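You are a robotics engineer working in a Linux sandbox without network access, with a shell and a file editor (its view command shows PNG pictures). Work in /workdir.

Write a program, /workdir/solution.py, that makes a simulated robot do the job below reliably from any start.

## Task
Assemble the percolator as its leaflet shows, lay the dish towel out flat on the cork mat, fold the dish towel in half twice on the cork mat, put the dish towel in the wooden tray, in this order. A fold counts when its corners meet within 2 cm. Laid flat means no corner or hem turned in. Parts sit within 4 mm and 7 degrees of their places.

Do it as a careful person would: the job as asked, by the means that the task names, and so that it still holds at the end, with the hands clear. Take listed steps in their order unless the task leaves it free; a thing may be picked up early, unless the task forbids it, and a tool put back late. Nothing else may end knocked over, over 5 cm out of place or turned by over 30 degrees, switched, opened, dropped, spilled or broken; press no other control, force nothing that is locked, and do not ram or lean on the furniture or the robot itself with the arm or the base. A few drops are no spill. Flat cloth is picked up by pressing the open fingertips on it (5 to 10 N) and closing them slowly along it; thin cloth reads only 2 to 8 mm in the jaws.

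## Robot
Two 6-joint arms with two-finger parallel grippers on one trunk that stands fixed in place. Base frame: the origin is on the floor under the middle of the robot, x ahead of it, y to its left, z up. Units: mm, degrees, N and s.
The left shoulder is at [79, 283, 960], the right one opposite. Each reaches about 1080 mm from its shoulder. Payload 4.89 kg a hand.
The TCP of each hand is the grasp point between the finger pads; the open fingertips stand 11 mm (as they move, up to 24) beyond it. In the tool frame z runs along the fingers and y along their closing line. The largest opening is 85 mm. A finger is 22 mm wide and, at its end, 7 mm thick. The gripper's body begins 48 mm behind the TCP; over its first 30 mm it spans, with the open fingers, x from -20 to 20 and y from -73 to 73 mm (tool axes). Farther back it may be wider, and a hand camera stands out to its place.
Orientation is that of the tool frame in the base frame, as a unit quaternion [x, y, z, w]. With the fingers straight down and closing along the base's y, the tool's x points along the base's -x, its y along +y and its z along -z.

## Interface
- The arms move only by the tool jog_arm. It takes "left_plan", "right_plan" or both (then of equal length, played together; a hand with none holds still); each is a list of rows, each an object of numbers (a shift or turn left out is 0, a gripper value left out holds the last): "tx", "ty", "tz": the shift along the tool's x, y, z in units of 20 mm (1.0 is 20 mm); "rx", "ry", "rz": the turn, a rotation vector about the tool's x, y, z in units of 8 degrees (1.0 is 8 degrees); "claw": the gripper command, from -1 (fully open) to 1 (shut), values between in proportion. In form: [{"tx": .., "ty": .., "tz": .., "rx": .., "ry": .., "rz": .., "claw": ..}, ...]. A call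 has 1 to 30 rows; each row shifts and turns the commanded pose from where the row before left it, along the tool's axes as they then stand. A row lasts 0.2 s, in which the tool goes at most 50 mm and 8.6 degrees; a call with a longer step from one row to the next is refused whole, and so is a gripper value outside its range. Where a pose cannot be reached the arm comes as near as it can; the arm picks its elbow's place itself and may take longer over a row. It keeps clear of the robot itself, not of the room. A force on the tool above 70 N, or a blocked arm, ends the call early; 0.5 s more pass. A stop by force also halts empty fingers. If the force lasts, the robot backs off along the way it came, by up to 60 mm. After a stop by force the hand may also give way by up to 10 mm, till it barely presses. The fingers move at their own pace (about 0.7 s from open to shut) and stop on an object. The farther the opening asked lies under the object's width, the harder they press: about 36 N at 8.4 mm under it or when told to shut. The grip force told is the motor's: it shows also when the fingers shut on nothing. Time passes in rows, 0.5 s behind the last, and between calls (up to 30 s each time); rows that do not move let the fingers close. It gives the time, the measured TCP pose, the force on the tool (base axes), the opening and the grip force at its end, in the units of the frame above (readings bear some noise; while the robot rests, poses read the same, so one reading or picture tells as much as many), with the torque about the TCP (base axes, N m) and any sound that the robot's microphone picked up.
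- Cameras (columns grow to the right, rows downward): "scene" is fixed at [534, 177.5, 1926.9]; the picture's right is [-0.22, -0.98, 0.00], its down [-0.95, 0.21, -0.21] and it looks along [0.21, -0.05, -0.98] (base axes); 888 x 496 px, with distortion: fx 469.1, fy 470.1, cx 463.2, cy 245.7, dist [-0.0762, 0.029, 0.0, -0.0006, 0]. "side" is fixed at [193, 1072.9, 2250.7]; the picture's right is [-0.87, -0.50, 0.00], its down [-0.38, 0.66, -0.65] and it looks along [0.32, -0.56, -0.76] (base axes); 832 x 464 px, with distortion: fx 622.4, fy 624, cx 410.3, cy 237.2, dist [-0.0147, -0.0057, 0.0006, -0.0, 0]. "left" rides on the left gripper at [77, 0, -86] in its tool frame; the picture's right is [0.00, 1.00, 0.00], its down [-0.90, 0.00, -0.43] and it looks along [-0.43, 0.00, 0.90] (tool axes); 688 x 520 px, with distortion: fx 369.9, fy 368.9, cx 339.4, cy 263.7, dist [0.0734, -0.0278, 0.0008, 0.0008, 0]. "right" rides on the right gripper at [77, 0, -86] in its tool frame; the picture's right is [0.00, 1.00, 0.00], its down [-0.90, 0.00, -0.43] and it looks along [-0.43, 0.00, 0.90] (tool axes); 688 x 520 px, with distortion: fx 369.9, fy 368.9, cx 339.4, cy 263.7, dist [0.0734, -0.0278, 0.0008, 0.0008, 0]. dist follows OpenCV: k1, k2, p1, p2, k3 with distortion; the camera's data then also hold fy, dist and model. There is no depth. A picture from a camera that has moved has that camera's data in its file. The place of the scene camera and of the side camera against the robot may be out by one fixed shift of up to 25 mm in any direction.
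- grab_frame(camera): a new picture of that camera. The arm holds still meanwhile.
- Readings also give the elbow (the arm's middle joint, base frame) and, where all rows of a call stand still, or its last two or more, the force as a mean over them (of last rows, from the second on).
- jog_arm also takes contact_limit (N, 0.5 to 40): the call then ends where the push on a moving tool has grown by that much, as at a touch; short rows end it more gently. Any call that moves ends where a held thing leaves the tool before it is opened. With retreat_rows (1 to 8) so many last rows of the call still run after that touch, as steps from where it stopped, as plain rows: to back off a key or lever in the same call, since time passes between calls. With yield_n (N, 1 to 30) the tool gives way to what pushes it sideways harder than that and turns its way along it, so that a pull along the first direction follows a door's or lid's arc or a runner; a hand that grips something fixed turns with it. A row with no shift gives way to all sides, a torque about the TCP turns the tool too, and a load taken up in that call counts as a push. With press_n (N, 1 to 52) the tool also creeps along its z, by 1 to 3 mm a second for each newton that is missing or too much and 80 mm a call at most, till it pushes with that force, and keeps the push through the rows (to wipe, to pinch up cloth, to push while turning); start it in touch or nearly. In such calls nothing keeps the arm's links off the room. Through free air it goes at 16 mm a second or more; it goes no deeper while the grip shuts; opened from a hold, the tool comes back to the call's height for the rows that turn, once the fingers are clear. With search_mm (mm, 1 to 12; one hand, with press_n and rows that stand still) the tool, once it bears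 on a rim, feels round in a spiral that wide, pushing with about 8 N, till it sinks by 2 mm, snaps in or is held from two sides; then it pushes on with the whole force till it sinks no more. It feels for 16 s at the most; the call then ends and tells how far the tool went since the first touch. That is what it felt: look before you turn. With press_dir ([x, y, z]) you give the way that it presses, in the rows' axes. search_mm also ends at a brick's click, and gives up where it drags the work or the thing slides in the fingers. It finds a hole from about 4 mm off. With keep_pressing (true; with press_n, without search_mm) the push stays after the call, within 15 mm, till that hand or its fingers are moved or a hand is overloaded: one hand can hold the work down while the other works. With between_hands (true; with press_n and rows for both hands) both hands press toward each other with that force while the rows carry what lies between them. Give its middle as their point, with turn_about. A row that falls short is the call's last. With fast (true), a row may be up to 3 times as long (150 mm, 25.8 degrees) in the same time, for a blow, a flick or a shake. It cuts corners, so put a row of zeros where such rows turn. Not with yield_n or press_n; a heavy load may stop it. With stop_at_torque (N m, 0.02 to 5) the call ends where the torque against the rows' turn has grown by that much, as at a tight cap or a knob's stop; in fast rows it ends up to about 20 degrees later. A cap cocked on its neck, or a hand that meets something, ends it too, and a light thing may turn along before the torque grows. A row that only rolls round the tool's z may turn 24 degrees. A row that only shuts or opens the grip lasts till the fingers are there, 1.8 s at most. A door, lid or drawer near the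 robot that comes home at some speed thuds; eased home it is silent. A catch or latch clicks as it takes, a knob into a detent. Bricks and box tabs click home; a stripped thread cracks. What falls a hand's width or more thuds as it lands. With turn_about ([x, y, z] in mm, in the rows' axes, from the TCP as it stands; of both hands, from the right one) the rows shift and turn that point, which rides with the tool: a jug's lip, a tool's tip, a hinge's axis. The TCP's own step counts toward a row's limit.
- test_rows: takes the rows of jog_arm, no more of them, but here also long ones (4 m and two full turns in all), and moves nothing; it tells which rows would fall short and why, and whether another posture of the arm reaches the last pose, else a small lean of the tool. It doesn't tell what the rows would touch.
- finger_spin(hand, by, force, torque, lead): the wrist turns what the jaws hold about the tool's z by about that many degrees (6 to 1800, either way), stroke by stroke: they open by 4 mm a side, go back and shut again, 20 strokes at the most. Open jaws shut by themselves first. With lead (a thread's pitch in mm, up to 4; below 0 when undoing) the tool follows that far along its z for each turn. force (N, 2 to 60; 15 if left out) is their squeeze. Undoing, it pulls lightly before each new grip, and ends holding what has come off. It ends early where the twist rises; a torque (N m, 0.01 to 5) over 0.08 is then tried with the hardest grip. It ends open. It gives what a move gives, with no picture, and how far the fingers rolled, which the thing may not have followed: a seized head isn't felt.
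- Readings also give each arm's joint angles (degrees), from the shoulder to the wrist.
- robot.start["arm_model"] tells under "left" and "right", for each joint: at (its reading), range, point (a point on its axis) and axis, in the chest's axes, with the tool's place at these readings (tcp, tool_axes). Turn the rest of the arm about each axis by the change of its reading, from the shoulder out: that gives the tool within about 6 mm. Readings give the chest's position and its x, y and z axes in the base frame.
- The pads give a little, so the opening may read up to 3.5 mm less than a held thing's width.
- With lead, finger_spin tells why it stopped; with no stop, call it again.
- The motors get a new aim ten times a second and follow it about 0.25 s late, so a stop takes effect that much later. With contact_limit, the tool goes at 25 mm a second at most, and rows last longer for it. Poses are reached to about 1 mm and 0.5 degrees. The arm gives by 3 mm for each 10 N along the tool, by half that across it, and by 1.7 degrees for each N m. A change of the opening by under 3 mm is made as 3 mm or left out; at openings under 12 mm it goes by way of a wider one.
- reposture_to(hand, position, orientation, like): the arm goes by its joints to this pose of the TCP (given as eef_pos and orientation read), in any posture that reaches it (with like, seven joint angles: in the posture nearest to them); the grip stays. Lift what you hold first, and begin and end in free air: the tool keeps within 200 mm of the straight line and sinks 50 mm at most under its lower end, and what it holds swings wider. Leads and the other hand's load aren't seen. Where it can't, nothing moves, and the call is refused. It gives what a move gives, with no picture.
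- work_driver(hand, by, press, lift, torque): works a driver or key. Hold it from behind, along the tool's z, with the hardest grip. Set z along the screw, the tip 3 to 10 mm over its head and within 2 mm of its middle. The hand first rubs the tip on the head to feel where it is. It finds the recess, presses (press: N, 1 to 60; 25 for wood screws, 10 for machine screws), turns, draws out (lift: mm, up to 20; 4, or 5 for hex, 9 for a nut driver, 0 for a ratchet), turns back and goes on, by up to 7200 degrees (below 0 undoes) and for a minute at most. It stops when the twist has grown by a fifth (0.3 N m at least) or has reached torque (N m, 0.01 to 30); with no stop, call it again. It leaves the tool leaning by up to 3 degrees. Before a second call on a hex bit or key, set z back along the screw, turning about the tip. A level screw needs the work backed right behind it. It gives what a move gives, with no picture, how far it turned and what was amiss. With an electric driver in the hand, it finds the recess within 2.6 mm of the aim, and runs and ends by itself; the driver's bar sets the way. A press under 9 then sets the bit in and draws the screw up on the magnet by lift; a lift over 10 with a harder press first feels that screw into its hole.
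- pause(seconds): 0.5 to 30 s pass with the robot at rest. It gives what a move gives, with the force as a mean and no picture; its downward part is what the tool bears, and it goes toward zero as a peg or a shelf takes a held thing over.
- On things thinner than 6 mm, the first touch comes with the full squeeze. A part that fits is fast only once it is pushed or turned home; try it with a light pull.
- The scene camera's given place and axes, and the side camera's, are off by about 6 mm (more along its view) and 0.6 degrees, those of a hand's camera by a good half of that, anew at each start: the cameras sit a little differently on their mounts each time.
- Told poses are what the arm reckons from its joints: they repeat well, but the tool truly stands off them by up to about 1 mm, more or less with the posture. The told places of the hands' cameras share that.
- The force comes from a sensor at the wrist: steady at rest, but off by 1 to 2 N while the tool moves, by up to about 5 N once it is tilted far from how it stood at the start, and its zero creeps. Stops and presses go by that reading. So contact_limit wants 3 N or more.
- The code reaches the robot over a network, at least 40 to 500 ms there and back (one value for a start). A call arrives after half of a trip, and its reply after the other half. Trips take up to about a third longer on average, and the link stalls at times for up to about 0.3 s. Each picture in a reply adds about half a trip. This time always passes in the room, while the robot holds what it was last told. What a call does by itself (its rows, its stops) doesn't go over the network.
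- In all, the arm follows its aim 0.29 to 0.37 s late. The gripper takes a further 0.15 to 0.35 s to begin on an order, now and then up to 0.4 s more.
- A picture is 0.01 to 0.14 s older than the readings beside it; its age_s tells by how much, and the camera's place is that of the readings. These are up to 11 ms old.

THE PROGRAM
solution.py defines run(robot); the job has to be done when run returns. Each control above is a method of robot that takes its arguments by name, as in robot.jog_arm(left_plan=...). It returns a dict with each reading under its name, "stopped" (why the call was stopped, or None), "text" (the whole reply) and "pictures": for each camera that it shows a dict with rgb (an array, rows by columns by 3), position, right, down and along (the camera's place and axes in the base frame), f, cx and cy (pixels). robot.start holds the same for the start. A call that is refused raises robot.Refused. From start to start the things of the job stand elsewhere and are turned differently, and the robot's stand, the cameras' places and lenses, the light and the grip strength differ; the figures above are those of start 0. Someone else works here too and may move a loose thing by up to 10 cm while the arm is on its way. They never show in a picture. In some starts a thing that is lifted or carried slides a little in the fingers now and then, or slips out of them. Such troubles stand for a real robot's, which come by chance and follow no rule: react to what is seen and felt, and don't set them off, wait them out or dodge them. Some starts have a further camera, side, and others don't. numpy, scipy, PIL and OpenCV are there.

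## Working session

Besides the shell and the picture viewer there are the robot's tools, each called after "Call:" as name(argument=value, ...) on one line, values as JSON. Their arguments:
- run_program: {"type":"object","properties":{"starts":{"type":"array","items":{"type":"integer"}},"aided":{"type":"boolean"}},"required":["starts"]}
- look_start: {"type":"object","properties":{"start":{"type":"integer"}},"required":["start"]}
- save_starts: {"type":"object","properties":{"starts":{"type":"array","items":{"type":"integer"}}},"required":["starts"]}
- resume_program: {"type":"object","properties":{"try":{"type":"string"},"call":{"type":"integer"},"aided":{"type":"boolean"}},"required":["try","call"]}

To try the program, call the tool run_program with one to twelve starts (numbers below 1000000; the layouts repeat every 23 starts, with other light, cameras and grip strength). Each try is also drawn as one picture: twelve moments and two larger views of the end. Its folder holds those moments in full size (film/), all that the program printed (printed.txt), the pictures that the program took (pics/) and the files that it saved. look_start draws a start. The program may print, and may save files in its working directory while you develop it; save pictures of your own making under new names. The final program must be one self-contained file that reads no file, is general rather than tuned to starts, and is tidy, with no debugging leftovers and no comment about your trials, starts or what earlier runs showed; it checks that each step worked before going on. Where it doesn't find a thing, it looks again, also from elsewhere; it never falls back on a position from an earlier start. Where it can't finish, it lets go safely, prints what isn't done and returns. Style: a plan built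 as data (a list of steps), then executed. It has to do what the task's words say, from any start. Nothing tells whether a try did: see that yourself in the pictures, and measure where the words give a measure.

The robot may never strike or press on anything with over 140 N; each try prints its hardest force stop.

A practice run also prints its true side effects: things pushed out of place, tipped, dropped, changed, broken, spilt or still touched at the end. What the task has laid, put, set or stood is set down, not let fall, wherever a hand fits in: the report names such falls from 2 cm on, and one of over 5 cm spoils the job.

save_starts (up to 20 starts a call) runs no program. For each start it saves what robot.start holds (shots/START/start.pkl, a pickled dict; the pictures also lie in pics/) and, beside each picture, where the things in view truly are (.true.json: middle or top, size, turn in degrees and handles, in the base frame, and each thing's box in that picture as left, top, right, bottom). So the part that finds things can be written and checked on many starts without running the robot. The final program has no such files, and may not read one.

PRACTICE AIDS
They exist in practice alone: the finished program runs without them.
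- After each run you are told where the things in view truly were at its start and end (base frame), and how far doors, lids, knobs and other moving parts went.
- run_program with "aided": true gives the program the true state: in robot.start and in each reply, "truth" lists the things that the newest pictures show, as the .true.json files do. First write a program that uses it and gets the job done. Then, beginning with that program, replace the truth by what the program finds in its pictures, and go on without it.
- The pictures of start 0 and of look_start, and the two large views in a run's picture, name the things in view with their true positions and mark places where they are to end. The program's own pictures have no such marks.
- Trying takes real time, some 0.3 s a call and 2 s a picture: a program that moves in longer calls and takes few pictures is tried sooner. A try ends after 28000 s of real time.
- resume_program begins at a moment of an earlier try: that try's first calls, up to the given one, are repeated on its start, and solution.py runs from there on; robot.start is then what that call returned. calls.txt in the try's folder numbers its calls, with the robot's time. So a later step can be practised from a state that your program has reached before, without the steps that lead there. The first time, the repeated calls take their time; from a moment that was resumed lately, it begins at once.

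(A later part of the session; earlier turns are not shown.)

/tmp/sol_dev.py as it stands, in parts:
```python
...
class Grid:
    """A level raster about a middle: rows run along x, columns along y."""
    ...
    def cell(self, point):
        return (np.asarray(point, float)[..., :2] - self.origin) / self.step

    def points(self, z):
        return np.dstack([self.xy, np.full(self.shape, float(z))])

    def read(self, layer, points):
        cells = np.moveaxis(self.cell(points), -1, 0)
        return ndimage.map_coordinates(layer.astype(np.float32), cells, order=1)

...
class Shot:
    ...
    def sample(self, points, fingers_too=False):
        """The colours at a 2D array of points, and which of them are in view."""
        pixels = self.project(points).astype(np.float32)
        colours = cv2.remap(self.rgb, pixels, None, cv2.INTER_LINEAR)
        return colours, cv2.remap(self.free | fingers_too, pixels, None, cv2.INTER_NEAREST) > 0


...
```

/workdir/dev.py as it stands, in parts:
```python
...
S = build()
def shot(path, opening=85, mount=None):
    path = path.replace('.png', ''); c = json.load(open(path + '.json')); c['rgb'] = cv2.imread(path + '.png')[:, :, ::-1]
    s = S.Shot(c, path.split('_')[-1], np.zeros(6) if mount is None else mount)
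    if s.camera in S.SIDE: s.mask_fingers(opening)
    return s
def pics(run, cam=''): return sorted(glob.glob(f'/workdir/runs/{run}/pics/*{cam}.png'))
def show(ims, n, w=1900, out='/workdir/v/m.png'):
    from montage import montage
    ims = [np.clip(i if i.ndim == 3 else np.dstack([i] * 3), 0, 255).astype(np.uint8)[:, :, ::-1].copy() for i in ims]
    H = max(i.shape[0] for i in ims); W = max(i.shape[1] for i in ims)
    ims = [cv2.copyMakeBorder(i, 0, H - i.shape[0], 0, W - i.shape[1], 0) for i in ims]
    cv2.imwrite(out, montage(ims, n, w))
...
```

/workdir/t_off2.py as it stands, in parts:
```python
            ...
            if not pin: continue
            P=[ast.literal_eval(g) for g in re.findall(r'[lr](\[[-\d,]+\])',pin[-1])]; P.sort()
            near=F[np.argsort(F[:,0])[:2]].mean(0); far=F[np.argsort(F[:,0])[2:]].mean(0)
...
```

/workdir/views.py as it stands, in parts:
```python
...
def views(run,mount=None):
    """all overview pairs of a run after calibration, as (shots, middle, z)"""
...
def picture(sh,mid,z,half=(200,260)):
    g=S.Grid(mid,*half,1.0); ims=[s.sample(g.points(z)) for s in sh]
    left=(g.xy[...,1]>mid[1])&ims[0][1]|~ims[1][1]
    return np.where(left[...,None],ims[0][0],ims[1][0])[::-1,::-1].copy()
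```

Call:
run_program(starts=[110,111,112,113,114,115,116,117,118,119,120,121], aided=true)

```text
start 110: the program ran to its end; ended at 474 s after 239 calls; force stops 0; side effects: none; picture: runs/039_start110/film.png
truly, at the start (base frame, mm): coffee pot middle [912.0, 325.0, 797.0], turned 146.0 degrees; pump stem middle [668.0, 346.0, 804.0], turned -88.0 degrees; coffee basket middle [670.0, 490.0, 758.0], turned 30.0 degrees; spreader plate middle [762.0, 361.0, 746.0], turned 87.0 degrees; coffee pot lid middle [814.0, 491.0, 759.0], turned -177.0 degrees; dish towel middle [777.0, -30.0, 769.0], its own corners [[662.0, 15.0, 745.0], [748.0, -22.0, 745.0], [883.0, -110.0, 745.0], [735.0, -7.0, 804.0]], 17% lying open; cork mat top [810.0, -10.0, 744.0], turned -90.0 degrees; wooden tray top [790.0, -433.0, 746.0], turned -90.0 degrees
truly, at the end (base frame, mm): coffee pot middle [912.0, 325.0, 797.0], turned 146.0 degrees; pump stem middle [923.0, 319.0, 808.0], turned -81.0 degrees; coffee basket middle [923.0, 319.0, 834.0], turned 110.0 degrees; spreader plate middle [923.0, 319.0, 858.0], turned 102.0 degrees; coffee pot lid middle [921.0, 319.0, 868.0], turned -117.0 degrees; dish towel middle [801.0, -169.0, 762.0], its own corners [[801.0, -103.0, 745.0], [853.0, -203.0, 745.0], [783.0, -106.0, 745.0], [737.0, -171.0, 773.0]], 20% lying open; cork mat top [810.0, -10.0, 744.0], turned -90.0 degrees; wooden tray top [790.0, -433.0, 746.0], turned -90.0 degrees; wooden tray middle [790.0, -433.0, 757.0], turned -90.0 degrees
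Not done: lay the dish towel out flat on the cork mat; fold the dish towel in half; fold the dish towel in half again; put the dish towel in the wooden tray

start 111: the program ran to its end; ended at 567 s after 248 calls; force stops 0; side effects: none; picture: runs/039_start111/film.png
truly, at the start (base frame, mm): coffee pot middle [858.0, 249.0, 797.0], turned 108.0 degrees; pump stem middle [668.0, 326.0, 804.0], turned 173.0 degrees; coffee basket middle [675.0, 232.0, 758.0], turned -76.0 degrees; spreader plate middle [774.0, 409.0, 746.0], turned -66.0 degrees; coffee pot lid middle [889.0, 416.0, 759.0], turned -15.0 degrees; dish towel middle [772.0, -157.0, 765.0], its own corners [[637.0, -138.0, 745.0], [733.0, -147.0, 745.0], [889.0, -113.0, 751.0], [722.0, -259.0, 745.0]], 24% lying open; cork mat top [810.0, -110.0, 744.0], turned -90.0 degrees; wooden tray top [790.0, -533.0, 746.0], turned -90.0 degrees
truly, at the end (base frame, mm): coffee pot middle [858.0, 249.0, 797.0], turned 108.0 degrees; pump stem middle [861.0, 239.0, 808.0], turned -166.0 degrees; coffee basket middle [861.0, 239.0, 834.0], turned -75.0 degrees; spreader plate middle [862.0, 239.0, 858.0], turned -15.0 degrees; coffee pot lid middle [861.0, 240.0, 868.0], turned 76.0 degrees; dish towel middle [785.0, -528.0, 750.0], its own corners [[690.0, -460.0, 761.0], [680.0, -462.0, 747.0], [682.0, -457.0, 748.0], [688.0, -461.0, 750.0]], 27% lying open; cork mat top [810.0, -110.0, 744.0], turned -90.0 degrees; wooden tray top [790.0, -533.0, 746.0], turned -90.0 degrees; wooden tray middle [790.0, -533.0, 757.0], turned -90.0 degrees
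The job is done.

start 112: the program ran to its end; ended at 530 s after 246 calls; force stops 0; side effects: none; picture: runs/039_start112/film.png
truly, at the start (base frame, mm): coffee pot middle [921.0, 246.0, 797.0], turned 171.0 degrees; pump stem middle [646.0, 258.0, 804.0], turned 145.0 degrees; coffee basket middle [693.0, 419.0, 758.0], turned 180.0 degrees; spreader plate middle [791.0, 263.0, 746.0], turned -178.0 degrees; coffee pot lid middle [823.0, 399.0, 759.0], turned -81.0 degrees; dish towel middle [843.0, -179.0, 764.0], its own corners [[759.0, -91.0, 766.0], [816.0, -155.0, 745.0], [962.0, -236.0, 747.0], [794.0, -278.0, 745.0]], 21% lying open; cork mat top [810.0, -110.0, 744.0], turned -90.0 degrees; wooden tray top [790.0, -533.0, 746.0], turned -90.0 degrees
truly, at the end (base frame, mm): coffee pot middle [921.0, 246.0, 797.0], turned 171.0 degrees; pump stem middle [932.0, 245.0, 808.0], turned 144.0 degrees; coffee basket middle [932.0, 245.0, 834.0], turned -147.0 degrees; spreader plate middle [933.0, 245.0, 858.0], turned -172.0 degrees; coffee pot lid middle [932.0, 243.0, 868.0], turned -25.0 degrees; dish towel middle [785.0, -530.0, 750.0], its own corners [[689.0, -462.0, 758.0], [681.0, -464.0, 747.0], [681.0, -458.0, 748.0], [687.0, -458.0, 752.0]], 27% lying open; cork mat top [810.0, -110.0, 744.0], turned -90.0 degrees; wooden tray top [790.0, -533.0, 746.0], turned -90.0 degrees; wooden tray middle [790.0, -533.0, 757.0], turned -90.0 degrees
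The job is done.

start 113: the program ran to its end; ended at 695 s after 305 calls; force stops 0; side effects: none; picture: runs/039_start113/film.png
truly, at the start (base frame, mm): coffee pot middle [900.0, 367.0, 797.0], turned -7.0 degrees; pump stem middle [645.0, 519.0, 804.0], turned 16.0 degrees; coffee basket middle [656.0, 401.0, 758.0], turned -11.0 degrees; spreader plate middle [750.0, 370.0, 746.0], turned -10.0 degrees; coffee pot lid middle [844.0, 504.0, 759.0], turned 137.0 degrees; dish towel middle [775.0, -63.0, 765.0], its own corners [[663.0, -15.0, 755.0], [759.0, -58.0, 745.0], [890.0, -71.0, 745.0], [696.0, -136.0, 752.0]], 23% lying open; cork mat top [810.0, -10.0, 744.0], turned -90.0 degrees; wooden tray top [790.0, -433.0, 746.0], turned -90.0 degrees
truly, at the end (base frame, mm): coffee pot middle [900.0, 367.0, 797.0], turned -7.0 degrees; pump stem middle [889.0, 370.0, 808.0], turned 53.0 degrees; coffee basket middle [890.0, 371.0, 834.0], turned 2.0 degrees; spreader plate middle [890.0, 370.0, 858.0], turned -4.0 degrees; coffee pot lid middle [889.0, 369.0, 868.0], turned -143.0 degrees; dish towel middle [769.0, -53.0, 745.0], its own corners [[913.0, -265.0, 747.0], [621.0, -255.0, 745.0], [630.0, 161.0, 749.0], [925.0, 146.0, 745.0]], 100% lying open; cork mat top [810.0, -10.0, 744.0], turned -90.0 degrees; wooden tray top [790.0, -433.0, 746.0], turned -90.0 degrees; wooden tray middle [790.0, -433.0, 757.0], turned -90.0 degrees
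Not done: fold the dish towel in half; fold the dish towel in half again; put the dish towel in the wooden tray

start 114: the program ran to its end; ended at 501 s after 213 calls; force stops 0; side effects: none; picture: runs/039_start114/film.png
truly, at the start (base frame, mm): coffee pot middle [882.0, 229.0, 797.0], turned 106.0 degrees; pump stem middle [617.0, 334.0, 804.0], turned -80.0 degrees; coffee basket middle [652.0, 215.0, 758.0], turned -70.0 degrees; spreader plate middle [748.0, 235.0, 746.0], turned -85.0 degrees; coffee pot lid middle [742.0, 381.0, 759.0], turned -107.0 degrees; dish towel middle [827.0, -103.0, 766.0], its own corners [[710.0, -32.0, 745.0], [797.0, -85.0, 745.0], [928.0, -149.0, 753.0], [749.0, -133.0, 745.0]], 21% lying open; cork mat top [810.0, -110.0, 744.0], turned -90.0 degrees; wooden tray top [790.0, -533.0, 746.0], turned -90.0 degrees
truly, at the end (base frame, mm): coffee pot middle [882.0, 229.0, 797.0], turned 106.0 degrees; pump stem middle [886.0, 219.0, 808.0], turned -61.0 degrees; coffee basket middle [887.0, 219.0, 834.0], turned -74.0 degrees; spreader plate middle [887.0, 219.0, 858.0], turned -84.0 degrees; coffee pot lid middle [885.0, 218.0, 868.0], turned -63.0 degrees; dish towel middle [783.0, -531.0, 750.0], its own corners [[694.0, -461.0, 763.0], [680.0, -467.0, 747.0], [680.0, -458.0, 748.0], [689.0, -458.0, 753.0]], 26% lying open; cork mat top [810.0, -110.0, 744.0], turned -90.0 degrees; wooden tray top [790.0, -533.0, 746.0], turned -90.0 degrees; wooden tray middle [790.0, -533.0, 757.0], turned -90.0 degrees
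The job is done.

start 115: the program ran to its end; ended at 602 s after 289 calls; force stops 0; side effects: none; picture: runs/039_start115/film.png
truly, at the start (base frame, mm): coffee pot middle [943.0, 353.0, 797.0], turned -134.0 degrees; pump stem middle [707.0, 452.0, 804.0], turned -167.0 degrees; coffee basket middle [647.0, 350.0, 758.0], turned 124.0 degrees; spreader plate middle [749.0, 311.0, 746.0], turned 102.0 degrees; coffee pot lid middle [830.0, 506.0, 759.0], turned 168.0 degrees; dish towel middle [829.0, 22.0, 765.0], its own corners [[726.0, 111.0, 750.0], [790.0, 33.0, 745.0], [949.0, -56.0, 747.0], [806.0, -34.0, 760.0]], 20% lying open; cork mat top [810.0, -10.0, 744.0], turned -90.0 degrees; wooden tray top [790.0, -433.0, 746.0], turned -90.0 degrees
truly, at the end (base frame, mm): coffee pot middle [943.0, 353.0, 797.0], turned -134.0 degrees; pump stem middle [950.0, 363.0, 808.0], turned -142.0 degrees; coffee basket middle [950.0, 363.0, 834.0], turned 125.0 degrees; spreader plate middle [950.0, 363.0, 858.0], turned 116.0 degrees; coffee pot lid middle [950.0, 361.0, 868.0], turned -137.0 degrees; dish towel middle [767.0, -55.0, 746.0], its own corners [[614.0, -255.0, 745.0], [909.0, -262.0, 747.0], [927.0, 138.0, 745.0], [638.0, 149.0, 754.0]], 98% lying open; cork mat top [810.0, -10.0, 744.0], turned -90.0 degrees; wooden tray top [790.0, -433.0, 746.0], turned -90.0 degrees; wooden tray middle [790.0, -433.0, 757.0], turned -90.0 degrees
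Not done: fold the dish towel in half; fold the dish towel in half again; put the dish towel in the wooden tray

start 116: the program ran to its end; ended at 513 s after 260 calls; force stops 0; side effects: none; picture: runs/039_start116/film.png
truly, at the start (base frame, mm): coffee pot middle [945.0, 334.0, 797.0], turned 3.0 degrees; pump stem middle [669.0, 419.0, 804.0], turned -92.0 degrees; coffee basket middle [661.0, 321.0, 758.0], turned -96.0 degrees; spreader plate middle [808.0, 314.0, 746.0], turned 24.0 degrees; coffee pot lid middle [780.0, 451.0, 759.0], turned 84.0 degrees; dish towel middle [820.0, -47.0, 766.0], its own corners [[691.0, 6.0, 745.0], [785.0, -42.0, 745.0], [925.0, -106.0, 748.0], [745.0, -94.0, 747.0]], 22% lying open; cork mat top [810.0, -10.0, 744.0], turned -90.0 degrees; wooden tray top [790.0, -433.0, 746.0], turned -90.0 degrees
truly, at the end (base frame, mm): coffee pot middle [945.0, 334.0, 797.0], turned 3.0 degrees; pump stem middle [932.0, 332.0, 808.0], turned -71.0 degrees; coffee basket middle [932.0, 332.0, 834.0], turned -95.0 degrees; spreader plate middle [931.0, 332.0, 858.0], turned 27.0 degrees; coffee pot lid middle [934.0, 334.0, 868.0], turned 124.0 degrees; dish towel middle [787.0, -430.0, 750.0], its own corners [[685.0, -360.0, 751.0], [690.0, -362.0, 752.0], [693.0, -358.0, 756.0], [684.0, -364.0, 747.0]], 26% lying open; cork mat top [810.0, -10.0, 744.0], turned -90.0 degrees; wooden tray top [790.0, -433.0, 746.0], turned -90.0 degrees; wooden tray middle [790.0, -433.0, 757.0], turned -90.0 degrees
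Not done: lay the dish towel out flat on the cork mat; fold the dish towel in half; fold the dish towel in half again; put the dish towel in the wooden tray

start 117: the program ran to its end; ended at 575 s after 288 calls; force stops 0; side effects: none; picture: runs/039_start117/film.png
truly, at the start (base frame, mm): coffee pot middle [930.0, 392.0, 797.0], turned 65.0 degrees; pump stem middle [697.0, 555.0, 804.0], turned 10.0 degrees; coffee basket middle [672.0, 450.0, 758.0], turned 102.0 degrees; spreader plate middle [793.0, 398.0, 746.0], turned -170.0 degrees; coffee pot lid middle [833.0, 560.0, 759.0], turned -136.0 degrees; dish towel middle [831.0, 94.0, 765.0], its own corners [[706.0, 59.0, 760.0], [794.0, 73.0, 745.0], [962.0, 106.0, 745.0], [770.0, 143.0, 750.0]], 19% lying open; cork mat top [810.0, 40.0, 744.0], turned -90.0 degrees; wooden tray top [790.0, -383.0, 746.0], turned -90.0 degrees
truly, at the end (base frame, mm): coffee pot middle [930.0, 392.0, 797.0], turned 65.0 degrees; pump stem middle [925.0, 381.0, 808.0], turned 67.0 degrees; coffee basket middle [925.0, 381.0, 834.0], turned 120.0 degrees; spreader plate middle [925.0, 381.0, 858.0], turned -156.0 degrees; coffee pot lid middle [925.0, 382.0, 868.0], turned -67.0 degrees; dish towel middle [777.0, 1.0, 747.0], its own corners [[638.0, 162.0, 745.0], [905.0, 109.0, 746.0], [920.0, -198.0, 752.0], [633.0, -190.0, 745.0]], 85% lying open; cork mat top [810.0, 40.0, 744.0], turned -90.0 degrees; wooden tray top [790.0, -383.0, 746.0], turned -90.0 degrees; wooden tray middle [790.0, -383.0, 757.0], turned -90.0 degrees
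Not done: lay the dish towel out flat on the cork mat; fold the dish towel in half; fold the dish towel in half again; put the dish towel in the wooden tray

start 118: the program ran to its end; ended at 433 s after 209 calls; force stops 0; side effects: none; picture: runs/039_start118/film.png
truly, at the start (base frame, mm): coffee pot middle [936.0, 387.0, 797.0], turned 5.0 degrees; pump stem middle [652.0, 421.0, 804.0], turned -82.0 degrees; coffee basket middle [737.0, 534.0, 758.0], turned 100.0 degrees; spreader plate middle [745.0, 384.0, 746.0], turned -94.0 degrees; coffee pot lid middle [851.0, 510.0, 759.0], turned 159.0 degrees; dish towel middle [794.0, 7.0, 770.0], its own corners [[665.0, 28.0, 749.0], [755.0, -4.0, 745.0], [913.0, 19.0, 745.0], [748.0, 23.0, 808.0]], 15% lying open; cork mat top [810.0, 40.0, 744.0], turned -90.0 degrees; wooden tray top [790.0, -383.0, 746.0], turned -90.0 degrees
truly, at the end (base frame, mm): coffee pot middle [936.0, 387.0, 797.0], turned 5.0 degrees; pump stem middle [926.0, 387.0, 808.0], turned -67.0 degrees; coffee basket middle [926.0, 387.0, 834.0], turned 144.0 degrees; spreader plate middle [926.0, 387.0, 858.0], turned -91.0 degrees; coffee pot lid middle [924.0, 386.0, 868.0], turned -132.0 degrees; dish towel middle [791.0, -378.0, 750.0], its own corners [[686.0, -311.0, 747.0], [688.0, -322.0, 752.0], [692.0, -310.0, 752.0], [687.0, -313.0, 750.0]], 26% lying open; cork mat top [810.0, 40.0, 744.0], turned -90.0 degrees; wooden tray top [790.0, -383.0, 746.0], turned -90.0 degrees; wooden tray middle [790.0, -383.0, 757.0], turned -90.0 degrees
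The job is done.

start 119: the program ran to its end; ended at 449 s after 234 calls; force stops 0; side effects: none; picture: runs/039_start119/film.png
truly, at the start (base frame, mm): coffee pot middle [943.0, 397.0, 797.0], turned 62.0 degrees; pump stem middle [687.0, 482.0, 804.0], turned 20.0 degrees; coffee basket middle [695.0, 328.0, 758.0], turned -116.0 degrees; spreader plate middle [787.0, 323.0, 746.0], turned 159.0 degrees; coffee pot lid middle [802.0, 436.0, 759.0], turned -175.0 degrees; dish towel middle [849.0, -33.0, 767.0], its own corners [[723.0, -51.0, 745.0], [824.0, -51.0, 747.0], [1021.0, -33.0, 745.0], [833.0, -127.0, 745.0]], 21% lying open; cork mat top [810.0, -10.0, 744.0], turned -90.0 degrees; wooden tray top [790.0, -433.0, 746.0], turned -90.0 degrees
truly, at the end (base frame, mm): coffee pot middle [943.0, 397.0, 797.0], turned 62.0 degrees; pump stem middle [938.0, 387.0, 808.0], turned 47.0 degrees; coffee basket middle [939.0, 387.0, 834.0], turned -124.0 degrees; spreader plate middle [938.0, 387.0, 858.0], turned 143.0 degrees; coffee pot lid middle [938.0, 387.0, 868.0], turned -114.0 degrees; dish towel middle [783.0, -433.0, 750.0], its own corners [[680.0, -363.0, 748.0], [687.0, -369.0, 753.0], [688.0, -357.0, 750.0], [680.0, -363.0, 750.0]], 26% lying open; cork mat top [810.0, -10.0, 744.0], turned -90.0 degrees; wooden tray top [790.0, -433.0, 746.0], turned -90.0 degrees; wooden tray middle [790.0, -433.0, 757.0], turned -90.0 degrees
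The job is done.

start 120: the program ran to its end; ended at 488 s after 256 calls; force stops 0; side effects: none; picture: runs/039_start120/film.png
truly, at the start (base frame, mm): coffee pot middle [945.0, 302.0, 797.0], turned -83.0 degrees; pump stem middle [682.0, 471.0, 804.0], turned -143.0 degrees; coffee basket middle [662.0, 360.0, 758.0], turned 142.0 degrees; spreader plate middle [799.0, 358.0, 746.0], turned 84.0 degrees; coffee pot lid middle [943.0, 461.0, 759.0], turned 109.0 degrees; dish towel middle [814.0, -64.0, 769.0], its own corners [[711.0, 2.0, 751.0], [782.0, -65.0, 745.0], [949.0, -107.0, 747.0], [780.0, -33.0, 805.0]], 17% lying open; cork mat top [810.0, -10.0, 744.0], turned -90.0 degrees; wooden tray top [790.0, -433.0, 746.0], turned -90.0 degrees
truly, at the end (base frame, mm): coffee pot middle [945.0, 302.0, 797.0], turned -83.0 degrees; pump stem middle [944.0, 314.0, 808.0], turned -104.0 degrees; coffee basket middle [944.0, 313.0, 834.0], turned 159.0 degrees; spreader plate middle [944.0, 314.0, 858.0], turned 115.0 degrees; coffee pot lid middle [944.0, 313.0, 868.0], turned 125.0 degrees; dish towel middle [800.0, -38.0, 748.0], its own corners [[867.0, 61.0, 758.0], [870.0, 63.0, 745.0], [872.0, 65.0, 746.0], [867.0, 62.0, 756.0]], 27% lying open; cork mat top [810.0, -10.0, 744.0], turned -90.0 degrees; wooden tray top [790.0, -433.0, 746.0], turned -90.0 degrees; wooden tray middle [790.0, -433.0, 757.0], turned -90.0 degrees; percolator leaflet middle [1135.0, 168.0, 873.0], turned -90.0 degrees
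Not done: put the dish towel in the wooden tray

start 121: the program ran to its end; ended at 557 s after 259 calls; force stops 0; side effects: none; picture: runs/039_start121/film.png
truly, at the start (base frame, mm): coffee pot middle [900.0, 437.0, 797.0], turned -101.0 degrees; pump stem middle [676.0, 581.0, 804.0], turned -84.0 degrees; coffee basket middle [639.0, 445.0, 758.0], turned -157.0 degrees; spreader plate middle [767.0, 464.0, 746.0], turned -75.0 degrees; coffee pot lid middle [815.0, 592.0, 759.0], turned -112.0 degrees; dish towel middle [844.0, 106.0, 765.0], its own corners [[732.0, 153.0, 745.0], [829.0, 112.0, 746.0], [974.0, 81.0, 747.0], [798.0, 33.0, 745.0]], 19% lying open; cork mat top [810.0, 90.0, 744.0], turned -90.0 degrees; wooden tray top [790.0, -333.0, 746.0], turned -90.0 degrees
truly, at the end (base frame, mm): coffee pot middle [900.0, 437.0, 797.0], turned -101.0 degrees; pump stem middle [902.0, 447.0, 808.0], turned -42.0 degrees; coffee basket middle [902.0, 447.0, 834.0], turned -147.0 degrees; spreader plate middle [902.0, 447.0, 858.0], turned -57.0 degrees; coffee pot lid middle [902.0, 447.0, 868.0], turned -42.0 degrees; dish towel middle [808.0, 40.0, 748.0], its own corners [[887.0, -50.0, 750.0], [881.0, -54.0, 745.0], [893.0, -51.0, 747.0], [887.0, -53.0, 748.0]], 26% lying open; cork mat top [810.0, 90.0, 744.0], turned -90.0 degrees; wooden tray top [790.0, -333.0, 746.0], turned -90.0 degrees; wooden tray middle [790.0, -333.0, 757.0], turned -90.0 degrees
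Not done: put the dish towel in the wooden tray
```

```bash
cd /workdir; python3 lg3.py 039 | cut -c1-200; python3 t_off.py 039; grep -h -A0 "  weave" runs/039_*/log.txt | tr '\n' ' '; grep -c "draw in" runs/039_*/log.txt | tr '\n' ' '
```

```text
start110 !fingers missed spreader plate 
 #fit the spreader plate 1 
 #L a16 a89 413x296/s3/b4 
 #F1 317x208/s13/b14(44) ! does not lie folded in half 
 #L 317x208/s12/b14(44) !no two opposite corners were caugh 
 #L END ['la
start111 
 #L a22 !no corner of a flap lies free 
 #L a61 a90 412x297/s4/b5 
 #F1 299x208/s2/b2(22) 
 #F2 307x208/s7/b5(31) 208x150/s2/b4(14) 
 #S 211x147/s1/b4(13) o14 209x146/s9/b6(17) END []
start112 SLIP !coffee pot lid slipped out of fing 
 #fit the coffee pot lid 1 
 #L a19 !hanging 's lowest corner was not f 
 #L 171x137/s12/b14 a81 411x297/s3/b3 
 #F1 300x208/s3/b3(6) 
 #F2 307x208/s3/b7(7) 209x150/s1/b4(14) 
 #S 211x148/s2/b6(11) o14 208x145/s4/b7(14) END []
start113 SLIP !coffee pot lid slipped out of fing 
 #fit the coffee pot lid 1 
 #L a21 a89 412x296/s4/b2 
 #F1 305x205/s4/b5(14) 
 #F2 310x206/s5/b7(16) 208x151/s2/b4(15) 
 #S 211x144/s1/b2(15) o14 213x154/s9/b21(19) ! does not lie folded inside tray 
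 #L 237x176/s9/b13(19) 386x290/s18/b5 412x296/s4/b2 
 #F1 END ['fo
start114 
 #L a20 a88 411x297/s3/b5 
 #F1 301x206/s2/b6(11) 
 #F2 306x207/s3/b7(14) 209x150/s2/b4(19) 
 #S 211x147/s1/b3(19) o14 209x152/s8/b7(22) END []
start115 !spreader plate is no longer where  
 #fit the spreader plate 1 
 #L a20 404x277/s16/b4 410x294/s5/b4 
 #F1 306x205/s5/b10(24) 
 #F2 305x207/s9/b7(25) 210x153/s3/b5(31) 
 #S 213x146/s2/b4(30) o14 209x146/s11/b12(36) ! does not lie folded inside tray 
 #L 226x174/s4/b12(36) a86 407x295/s5/b5 
 #F1 END ['fo
start116 
 #L a21 !hanging corner could not be grippe 
 #L 149x146/s18/b20(58) 390x295/s9/b6 412x298/s4/b3 
 #F1 300x208/s2/b5(10) 
 #F2 308x208/s12/b10(10) 208x149/s2/b4(7) 
 #S 210x144/s2/b3(8) o14 209x144/s11/b6(14) ! does not lie folded inside tray 
 #L END ['la
start117 !fingers missed pump stem 
 #fit the pump stem 1 
 #L a21 396x286/s14/b5 411x295/s4/b9 !'s near hem does not lie open 
 #L 410x295/s4/b9 !no corner of a flap lies free 
 #L a57 !no corner of a flap lies free 
 #L a59 361x291/s16/b6 !'s near hem does not lie open 
 #L END ['la
start118 
 #L a13 a91 413x297/s2/b4 
 #F1 300x209/s2/b5(9) 
 #F2 310x209/s2/b8(8) 209x151/s2/b4(17) 
 #S 211x148/s2/b5(17) o14 208x147/s9/b13(13) END []
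start119 
 #L a20 394x284/s21/b4 412x295/s4/b3 
 #F1 300x209/s1/b3(8) 
 #F2 307x209/s3/b7(8) 209x152/s2/b5(13) 
 #S 211x149/s2/b5(12) o14 206x144/s3/b4(12) END []
start120 SLIP !coffee pot lid slipped out of fing 
 #fit the coffee pot lid 1 
 #L a16 397x290/s13/b4 SLIP !left hand has no cloth in its fing 
 #L 414x301/s6/b5 413x297/s2/b2 414x297/s3/b3 
 #F1 300x207/s2/b2(5) 
 #F2 303x209/s6/b6(7) 209x150/s1/b3(14) 
 #S END ['pu
start121 
 #L a20 402x290/s12/b9 411x295/s4/b10 !'s near hem does not lie open 
 #L 411x295/s4/b10 a93 410x295/s4/b11 409x295/s5/b5 
 #F1 300x208/s3/b6(11) 
 #F2 307x209/s4/b8(12) 208x150/s2/b4(13) 
 #S END ['pu
110 z [ 2 -1 -1  0] F1 n [-27,35,-4] f [-28,11,0]
111 z [16 -1  2  0] F1 n [-12,-6,-17] f [-4,1,-3] F2 [4,0,2] [-2,1,4] [-1,1,14] S [2,-5,1] [8,-1,3] [10,-2,14]
112 z [ 1  2 -1  0] F1 n [-5,2,-3] f [-6,1,-1] F2 [6,0,1] [5,1,6] [3,4,13] S [0,-6,1] [6,-6,5] [8,-2,11]
113 z [ 3 -1 -1 -1] F1 n [-12,4,-5] f [-10,1,0] F2 [10,1,0] [6,4,7] [8,7,11] S [3,-11,0] [8,-9,6] [13,-11,8]
114 z [ 2  6  2 10] F1 n [-8,7,0] f [-9,2,-5] F2 [9,-2,3] [7,2,9] [5,8,17] S [0,-9,1] [9,-9,6] [14,-6,16]
115 z [ 1  1 -1  1] F1 n [-15,19,-2] f [-15,4,0] F2 [17,-3,0] [14,0,13] [21,17,16] S [0,-14,1] [9,-15,9] [27,-21,11]
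116 z [ 1 -1  3 -1] F1 n [-9,3,-1] f [-2,2,-5] F2 [3,-1,3] [0,1,4] [4,3,5] S [1,-4,4] [6,-2,5] [9,-6,9]
118 z [ 4 -1  0 -1] F1 n [7,-2,-5] f [7,3,-3] F2 [-5,-3,2] [-3,-2,4] [-15,-6,5] S [1,2,3] [6,-1,5] [2,11,5]
119 z [ 1 -1  0  8] F1 n [7,3,-3] f [4,1,-2] F2 [-3,-1,2] [0,0,5] [-12,-1,5] S [0,0,2] [8,-6,2] [7,6,5]
120 z [-1 -1 -1 -1] F1 n [-3,3,-2] f [-2,1,-1] F2 [2,-2,1] [-3,1,11] [-3,2,13]
121 z [10 -1  3 -1] F1 n [-8,3,-4] f [-10,-2,-5] F2 [12,3,2] [6,1,3] [6,4,5]
  weave 56.0 --   weave 52.0 --   weave 60.0 --   weave 17.0 --   weave 54.0 --   weave 35.0 --   weave 49.0 --   weave 61.0 --   weave 47.0 --   weave 54.0 --   weave 56.0 --   weave 50.0 --   weave 54.0 --   weave 51.0 --   weave 34.0 --   weave 38.0 --   weave 59.0 --   weave 60.0 --   weave 56.0 runs/039_start110/log.txt:0 runs/039_start111/log.txt:0 runs/039_start112/log.txt:0 runs/039_start113/log.txt:0 runs/039_start114/log.txt:0 runs/039_start115/log.txt:0 runs/039_start116/log.txt:0 runs/039_start117/log.txt:0 runs/039_start118/log.txt:0 runs/039_start119/log.txt:0 runs/039_start120/log.txt:1 runs/039_start121/log.txt:0 
```

```bash
cd /workdir; cat tv2.py views.py; for s in 110 115 111 113 114; do echo == $s; awk '/^STEP fold the dish towel in half 0/{f=1} /^STEP fold the dish towel in half again|^TROUBLE the towel does not/{if(f)exit} f' runs/039_start$s/log.txt | grep -v "^ \. overview" | cut -c1-150; done
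```

```text
from views import *
import sys
# tv2.py cols half_x half_y run:i,j,k ...
ims=[]; half=(int(sys.argv[2]),int(sys.argv[3]))
for a in sys.argv[4:]:
    run,idx=a.split(':'); V=views(run)
    V=[v for v in V if v[0]>60] if len(V) and 'fit' in open(f'runs/{run}/log.txt').read() else V
    for i in (range(len(V)) if idx=='' else map(int,idx.split(','))):
        n,sh,mid,z=V[min(i,len(V)-1)]; seen=S.LyingTowel(sh,mid,z); im=picture(sh,seen.middle,z,half)
        cv2.putText(im,f'{run[9:]} {i}:{n}',(5,18),0,.6,(255,255,0),2); ims.append(im)
show(ims,int(sys.argv[1]),1700)
from dev import *
import re
S.note=lambda *a:None
def views(run,mount=None):
    """all overview pairs of a run after calibration, as (shots, middle, z)"""
    log=open(f'runs/{run}/log.txt').read()
    c=re.findall(r'calibrate \[(.*?)\]',log)
    m=np.array([float(x) for x in c[-1].split()]) if c else np.array([-.2,.3,-.1,-1.4,-3.3,-4.8,0,-.2,-.2,-.9,.8,-2.1,743.8])
    fs=[f for f in pics(run) if ('left' in f or 'right' in f) and not f.split('/')[-1].startswith('000')]
    out=[]
    for a,b in zip(fs,fs[1:]):
        na,nb=int(a.split('/')[-1].split('_')[0]),int(b.split('/')[-1].split('_')[0])
        if 'left' in a and 'right' in b and nb==na+1 and (na>20 or not c):
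            ca=json.load(open(a[:-4]+'.json'))
            if ca['along'][2]<-.85 and ca['along'][1]<-.35 and ca['position'][2]>1150:
                sh=[shot(a,85,m[:6]),shot(b,85,m[6:12])]
                out.append((na,sh,(sh[0].tool_place+sh[1].tool_place)[:2]/2+(20,0),m[12]+2))
    return out
def picture(sh,mid,z,half=(200,260)):
    g=S.Grid(mid,*half,1.0); ims=[s.sample(g.points(z)) for s in sh]
    left=(g.xy[...,1]>mid[1])&ims[0][1]|~ims[1][1]
    return np.where(left[...,None],ims[0][0],ims[1][0])[::-1,::-1].copy()
== 110
STEP fold the dish towel in half 0
 . fold_once r1434 t320  l[606,-56,927] w41.9 r[872,-64,927] w42.2
 . pinch r1437 t321  l[647,-56,795] w41.9 r[893,-64,794] w42.2
 . pinch r1439 t322  l[647,-56,770] w41.9 r[893,-63,770] w42.2
 . pinch r1498 t331  l[648,-56,770] w5.3 r[893,-63,770] w2.3
TOWEL held [[615,-244,745],[911,-252,746],[926,128,745],[630,131,748]] 0.92 760.0 spread 485
 . fold_once r1541 t336  l[644,115,978] w2.0 r[888,114,975] w2.0
TOWEL held [[607,121,785],[897,112,763],[922,144,769],[629,144,776]] 0.11 970.0 spread 316
 . fold_once r1570 t339  l[643,-149,774] w2.0 r[891,-150,772] w2.0
TOWEL laid [[593,15,742],[888,47,745],[915,59,745],[619,49,747]] 0.52 769.0 spread 325
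 . fold_once r1584 t340  l[643,-149,776] w24.1 r[891,-151,776] w24.1
 . fold_once r1589 t342  l[641,-186,866] w24.1 r[892,-191,866] w24.1
 . fold_once r1592 t344  l[626,57,996] w24.1 r[849,-166,997] w24.1
TOWEL view [[589,7,743],[885,47,745],[913,58,745],[616,42,747]] 0.53 765.0 spread 328
  seen [756. -52.] b3 317x208 stray 13.1/24 area 0.54 blunt [ 1 14  3  0] True sides [299, 30, 297, 44, 328, 269]
== 115
STEP fold the dish towel in half 0
 . fold_once r1445 t323  l[606,-57,926] w41.5 r[868,-64,926] w41.9
 . pinch r1449 t324  l[645,-59,795] w41.5 r[890,-65,796] w41.9
 . pinch r1452 t326  l[646,-58,770] w41.5 r[889,-65,770] w41.9
 . pinch r1509 t334  l[646,-58,770] w3.1 r[890,-64,769] w3.1
TOWEL held [[616,-245,747],[911,-250,747],[922,127,745],[626,131,747]] 0.92 760.0 spread 482
 . fold_once r1545 t338  l[644,114,978] w2.8 r[887,113,975] w2.8
TOWEL held [[612,120,778],[901,115,763],[920,152,770],[627,134,765]] 0.08 970.0 spread 310
 . fold_once r1571 t342  l[644,-149,772] w2.8 r[890,-150,771] w2.8
TOWEL laid [[602,29,745],[897,54,745],[912,58,745],[617,48,747]] 0.5 769.0 spread 311
 . fold_once r1582 t343  l[644,-149,777] w23.6 r[890,-150,775] w23.9
 . fold_once r1588 t344  l[642,-187,868] w23.6 r[890,-190,866] w23.9
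 . fold_once r1592 t347  l[626,56,997] w23.6 r[848,-166,996] w23.6
TOWEL view [[602,29,745],[897,54,745],[912,58,745],[617,48,747]] 0.52 765.0 spread 311
  seen [760. -48.] b2 306x205 stray 5.5/13 area 0.51 blunt [ 3 10  1  1] True sides [296, 16, 295, 24, 311, 280]
== 111
STEP fold the dish towel in half 0
 . fold_once r2000 t438  l[604,-152,927] w42.1 r[871,-160,927] w42.5
 . pinch r2002 t440  l[645,-152,795] w42.1 r[892,-160,795] w42.5
 . pinch r2005 t441  l[644,-152,770] w42.1 r[891,-160,771] w42.5
 . pinch r2098 t452  l[644,-152,770] w2.9 r[891,-159,770] w2.5
TOWEL held [[615,-343,745],[912,-348,746],[924,31,747],[635,29,762]] 0.92 762.0 spread 485
 . fold_once r2148 t457  l[642,115,978] w2.9 r[887,114,973] w2.5
TOWEL held [[618,135,762],[909,114,761],[918,145,770],[633,158,778]] 0.07 969.0 spread 300
 . fold_once r2187 t461  l[642,-149,771] w2.9 r[891,-150,771] w2.5
TOWEL laid [[618,56,745],[914,57,745],[918,57,748],[630,50,763]] 0.5 763.0 spread 300
 . fold_once r2201 t462  l[643,-148,776] w23.8 r[890,-149,776] w24.5
 . fold_once r2210 t464  l[641,-186,867] w23.8 r[890,-190,866] w24.5
 . fold_once r2214 t466  l[623,57,997] w23.8 r[848,-166,997] w24.5
TOWEL view [[618,56,745],[914,56,745],[918,57,748],[630,50,762]] 0.52 762.0 spread 300
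  seen [768. -45.] b-0 299x208 stray 2.2/3 area 0.51 blunt [2 1 1 1] True sides [296, 5, 288, 22, 300, 285]
== 113
STEP fold the dish towel in half 0
 . fold_once r1501 t377  l[613,-64,928] w42.0 r[879,-62,927] w41.7
 . pinch r1504 t379  l[653,-65,797] w42.0 r[899,-62,797] w41.7
 . pinch r1508 t380  l[653,-65,771] w42.0 r[899,-62,770] w41.7
 . pinch r1598 t390  l[653,-65,769] w2.7 r[900,-62,769] w3.3
TOWEL held [[630,-257,745],[925,-246,745],[926,129,745],[632,123,748]] 0.91 760.0 spread 486
 . fold_once r1644 t395  l[645,115,979] w2.7 r[888,114,975] w2.4
TOWEL held [[616,127,765],[907,114,765],[921,144,770],[628,141,768]] 0.08 971.0 spread 306
 . fold_once r1681 t399  l[642,-149,772] w2.7 r[893,-149,771] w2.4
TOWEL laid [[614,52,745],[908,57,745],[918,57,745],[626,55,750]] 0.5 763.0 spread 304
 . fold_once r1695 t402  l[642,-148,776] w24.0 r[892,-149,775] w24.3
 . fold_once r1703 t403  l[641,-186,868] w24.0 r[892,-190,865] w24.3
 . fold_once r1706 t406  l[624,57,996] w24.0 r[849,-167,998] w24.3
TOWEL view [[613,51,745],[908,56,745],[918,57,745],[625,55,750]] 0.52 759.0 spread 305
  seen [765. -47.] b-0 305x205 stray 4.2/7 area 0.51 blunt [3 5 1 2] True sides [295, 10, 293, 14, 305, 283]
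== 114
STEP fold the dish towel in half 0
 . fold_once r1487 t368  l[602,-164,926] w42.5 r[869,-159,927] w42.5
 . pinch r1491 t369  l[641,-164,795] w42.5 r[889,-159,796] w42.5
 . pinch r1495 t371  l[642,-164,770] w42.5 r[889,-159,770] w42.5
 . pinch r1566 t382  l[643,-165,769] w3.6 r[889,-158,769] w3.2
TOWEL held [[625,-353,752],[912,-345,756],[912,34,747],[619,22,748]] 0.92 760.0 spread 482
 . fold_once r1609 t387  l[641,115,978] w2.9 r[887,115,972] w2.9
TOWEL held [[616,122,769],[898,108,763],[917,143,765],[625,143,766]] 0.06 971.0 spread 302
 . fold_once r1641 t391  l[641,-148,771] w2.9 r[889,-150,772] w2.9
TOWEL laid [[618,51,753],[910,55,745],[919,57,750],[627,58,753]] 0.51 763.0 spread 301
 . fold_once r1650 t392  l[641,-148,776] w23.6 r[889,-150,777] w23.6
 . fold_once r1656 t394  l[639,-185,867] w23.6 r[889,-190,866] w23.6
 . fold_once r1659 t397  l[624,57,997] w23.6 r[848,-167,997] w23.6
TOWEL view [[618,51,753],[910,55,745],[919,57,750],[626,58,753]] 0.52 756.0 spread 301
  seen [766. -45.] b-1 301x206 stray 2.4/6 area 0.51 blunt [1 6 1 2] True sides [292, 10, 293, 11, 301, 284]
```

```bash
cd /workdir; sed -i 's/(sh\[0\].tool_place+sh\[1\].tool_place)/(sh[0].told_place+sh[1].told_place)/' views.py; python3 tv2.py 4 190 240 039_start110:1,2,3 039_start115:2,3 039_start111:3,4 039_start113:2,3 039_start117:2 039_start121:2 039_start114:2 && echo ok
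```

```text
ok
```

View /workdir/v/m.png

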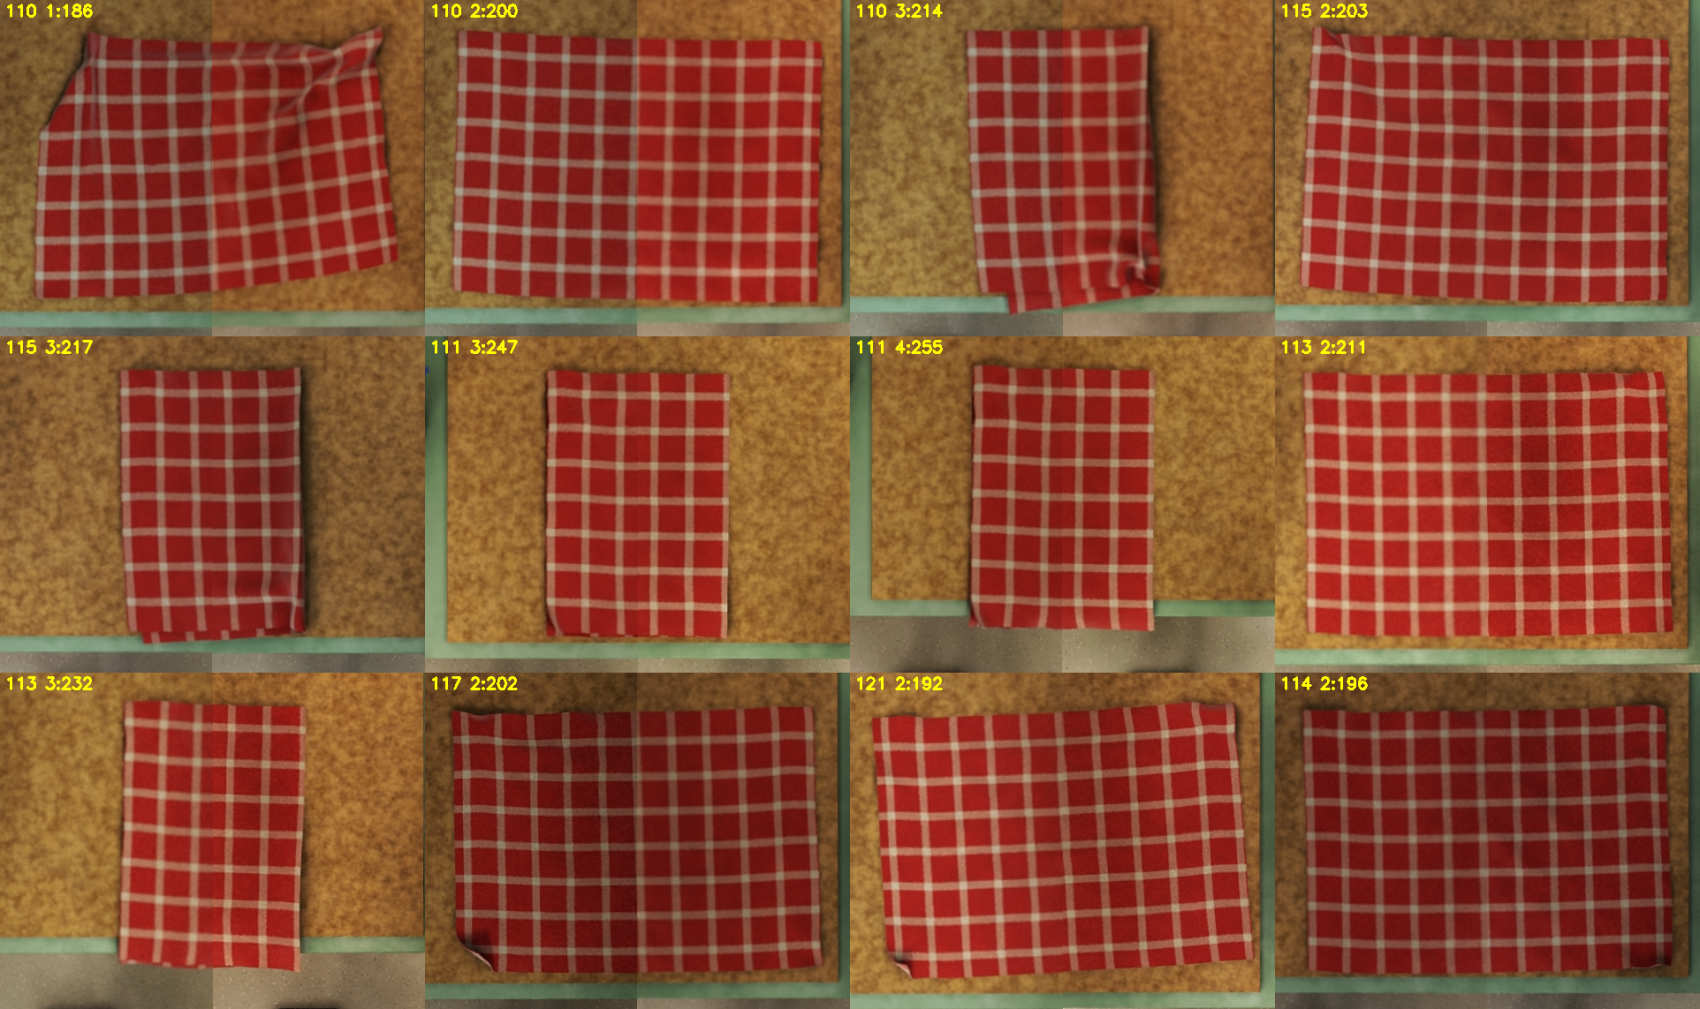

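```bash
cd /workdir; cat > t_curl.py <<'E'
import glob,re,sys,ast,numpy as np
for d in sorted(glob.glob(f'runs/{sys.argv[1]}_start*')):
    L=open(d+'/log.txt').read().split('\n'); out=[]; ids=None; step=None; names={}
    for i,l in enumerate(L):
        if l.startswith('STEP'): step=l.split()[1]
        if l.startswith('  flap'):
            C=np.array(ast.literal_eval(L[i-1].split()[2])); h=l.split()[1]; s=1 if h=='left' else -1
            K=int(np.argmin(s*C[:,1])); R=int(np.argmax(s*C[:,1])); rest=[k for k in range(4) if k not in(K,R)]
            Pn=max(rest,key=lambda k:s*C[k,1]); U=[k for k in rest if k!=Pn][0]; ids=[K,Pn,R,U]; out.append('|'+h[0]+' flapz %s'%(C[[Pn,U],2]-746).tolist())
        if l.startswith('TOWEL view') and ids and step=='lay' and 'no truth' not in l:
            C=np.array(ast.literal_eval(l.split()[2]))
            if float(l.split()[3])>.8: out.append(str((C[ids,2]-745).tolist()).replace(', ',','))
        if l.startswith('STEP fold'): ids=None
    print(d[14:],*out)
E
echo "K P R U"; python3 t_curl.py 039; python3 t_curl.py 038
```

```text
K P R U
110 |l flapz [-1, 0] [3,1,7,0] [0,3,0,1]
111 |l flapz [-1, -1] |l flapz [-1, 0] [0,14,3,0] [0,17,3,1]
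112 |r flapz [-1, 33] [0,3,1,2]
113 |l flapz [1, 2] [0,0,3,0] [0,4,0,0] |r flapz [-1, 0] [0,4,0,0] [4,0,2,0]
114 |l flapz [0, 1] [0,0,4,0] [7,3,3,11]
115 |l flapz [-1, 2] [0,0,3,0] [2,2,0,2] |l flapz [-1, 8] [0,0,7,0] [0,9,0,2]
116 |l flapz [-1, -1] [8,0,0,7] [0,2,4,0]
117 |l flapz [-1, -1] [20,0,0,0] [0,28,10,1] [0,28,10,1] |l flapz [-1, 0] |l flapz [-1, 0] |l flapz [2, 1] [7,1,0,0]
118 |r flapz [0, -1] [9,1,0,0] [5,0,0,1]
119 |r flapz [1, 0] [0,0,0,0] [2,0,9,1]
120 |l flapz [-1, -1] [0,0,0,5] [5,1,14,0] [5,4,14,0] [0,0,0,0]
121 |l flapz [-1, -1] [1,5,0,21] [0,18,0,0] [0,18,0,0] |l flapz [-1, -1] [6,10,0,18] [0,17,18,0] [4,0,0,11]
100 |r flapz [6, 0] [0,0,0,0] [8,0,2,2] |r flapz [0, 9]
101 |l flapz [0, 1] [21,1,4,0] [6,0,0,1] |r flapz [2, -1] [0,5,0,9] [0,0,7,3]
102 |l flapz [1, 5] [0,0,2,0] [0,0,0,7] |l flapz [4, 8] |l flapz [-1, 10]
103 |l flapz [0, 0] [0,0,4,0] [0,5,0,3] |l flapz [-1, -1] |l flapz [-1, 1]
104 |l flapz [2, 2] |l flapz [21, 20] [5,0,5,0] [0,0,8,14] |r flapz [10, 22] [6,12,0,0] [0,0,4,12]
105 |l flapz [-1, 0] [0,0,1,0] [0,0,-12,-27] [0,0,-12,-38] [0,0,-11,-46] [0,0,-11,-54] [0,0,-11,-60] [0,0,-12,-75] [0,0,-14,-90] |l flapz [0, 1] [0,1,11,0] [0,0,1,3] |l flapz [2, 4] [0,7,1,9]
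106 |l flapz [0, 3] [11,0,2,2] [0,0,0,0] |r flapz [4, -1] [0,3,1,13] [6,0,1,0]
107 |r flapz [1, 2] [0,3,0,0] [0,0,2,5] |r flapz [-1, 22]
108 |l flapz [-1, -1] [0,0,3,0] [3,0,0,3] |l flapz [-1, 4] |l flapz [-1, 12] |l flapz [-1, -1]
109 |r flapz [2, -1] |r flapz [17, 0] |r flapz [12, -1] |l flapz [0, 14] |l flapz [-1, 14] [6,0,0,0] [0,17,0,14] [0,10,2,15]
```

```bash
cd /workdir; cat > t_p.py <<'E'
from views import *
import ast,sys
# flap look, first lay and second lay round the pinched corner
ims=[]
for run in sys.argv[1:]:
    L=open(f'runs/{run}/log.txt').read().split('\n'); m=np.array([float(x) for x in re.findall(r'calibrate \[(.*?)\]','\n'.join(L))[-1].split()])
    fs=pics(run); num=lambda f:int(f.split('/')[-1].split('_')[0]); V=views(run)
    sc=[k for k,f in enumerate(fs) if 'scene' in f and num(f)>0]
    for k,i in zip(sc,[i for i,l in enumerate(L) if l.startswith('  flap')]):
        hand=L[i].split()[1]; f=fs[k+1]; s=shot(f,85,m[:6] if hand=='left' else m[6:12]); C=np.array(ast.literal_eval(L[i-1].split()[2]))
        g=S.Grid((780,C[:,1].mean()),170,270,1.3); im,ok=s.sample(g.points(m[12]+2)); im=np.ascontiguousarray(im*(.4+.6*ok[...,None]))
        pin=[l for l in L[i+1:i+8] if '. pinch' in l]
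        if pin: cv2.circle(im,tuple(g.cell(ast.literal_eval(re.search(hand[0]+r'(\[[-\d,]+\])',pin[-1])[1]))[::-1].astype(int)),16,(0,255,255),1)
        for c in C: cv2.circle(im,tuple(g.cell(c)[::-1].astype(int)),3,(0,0,255),-1)
        im=im[::-1,::-1].copy(); cv2.putText(im,f"{run[9:]} {hand} {L[i-2].split()[1] if 'weave' in L[i-2] else [x for x in L[:i] if 'weave' in x][-1].split()[1]}",(5,20),0,.7,(255,255,0),2); ims.append(im)
        n,sh,mid,z=next(v for v in V if v[0]>num(f)); ims.append(cv2.resize(picture(sh,(780,C[:,1].mean()),z,(170,270)),im.shape[1::-1]))
show(ims,4,1660)
E
python3 t_p.py 039_start117 039_start121 039_start111 039_start114 039_start115 && echo ok; grep -h "  flap" runs/039_start11[17]/log.txt | cut -c1-220
```

```text
ok
  flap left [894.7  -6. ] [ 657.1 -324.7  764.5] []
  flap left [894.5  -3.1] [ 656.  -319.1  764. ] [(array([858.5, -11.1]), 133, 369)]
  flap left [895.2 104.8] [ 655.8 -214.   765.9] [(array([839.2, 129.8]), 130, 390)]
  flap left [895.4 103.1] [ 658.7 -214.5  765.9] []
  flap left [895.  101.8] [ 657.8 -218.4  766.6] [(array([847. ,  53.8]), 138, 331)]
  flap left [896.  102.8] [ 659.  -211.6  766.2] [(array([850. , 108.8]), 137, 373)]
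```

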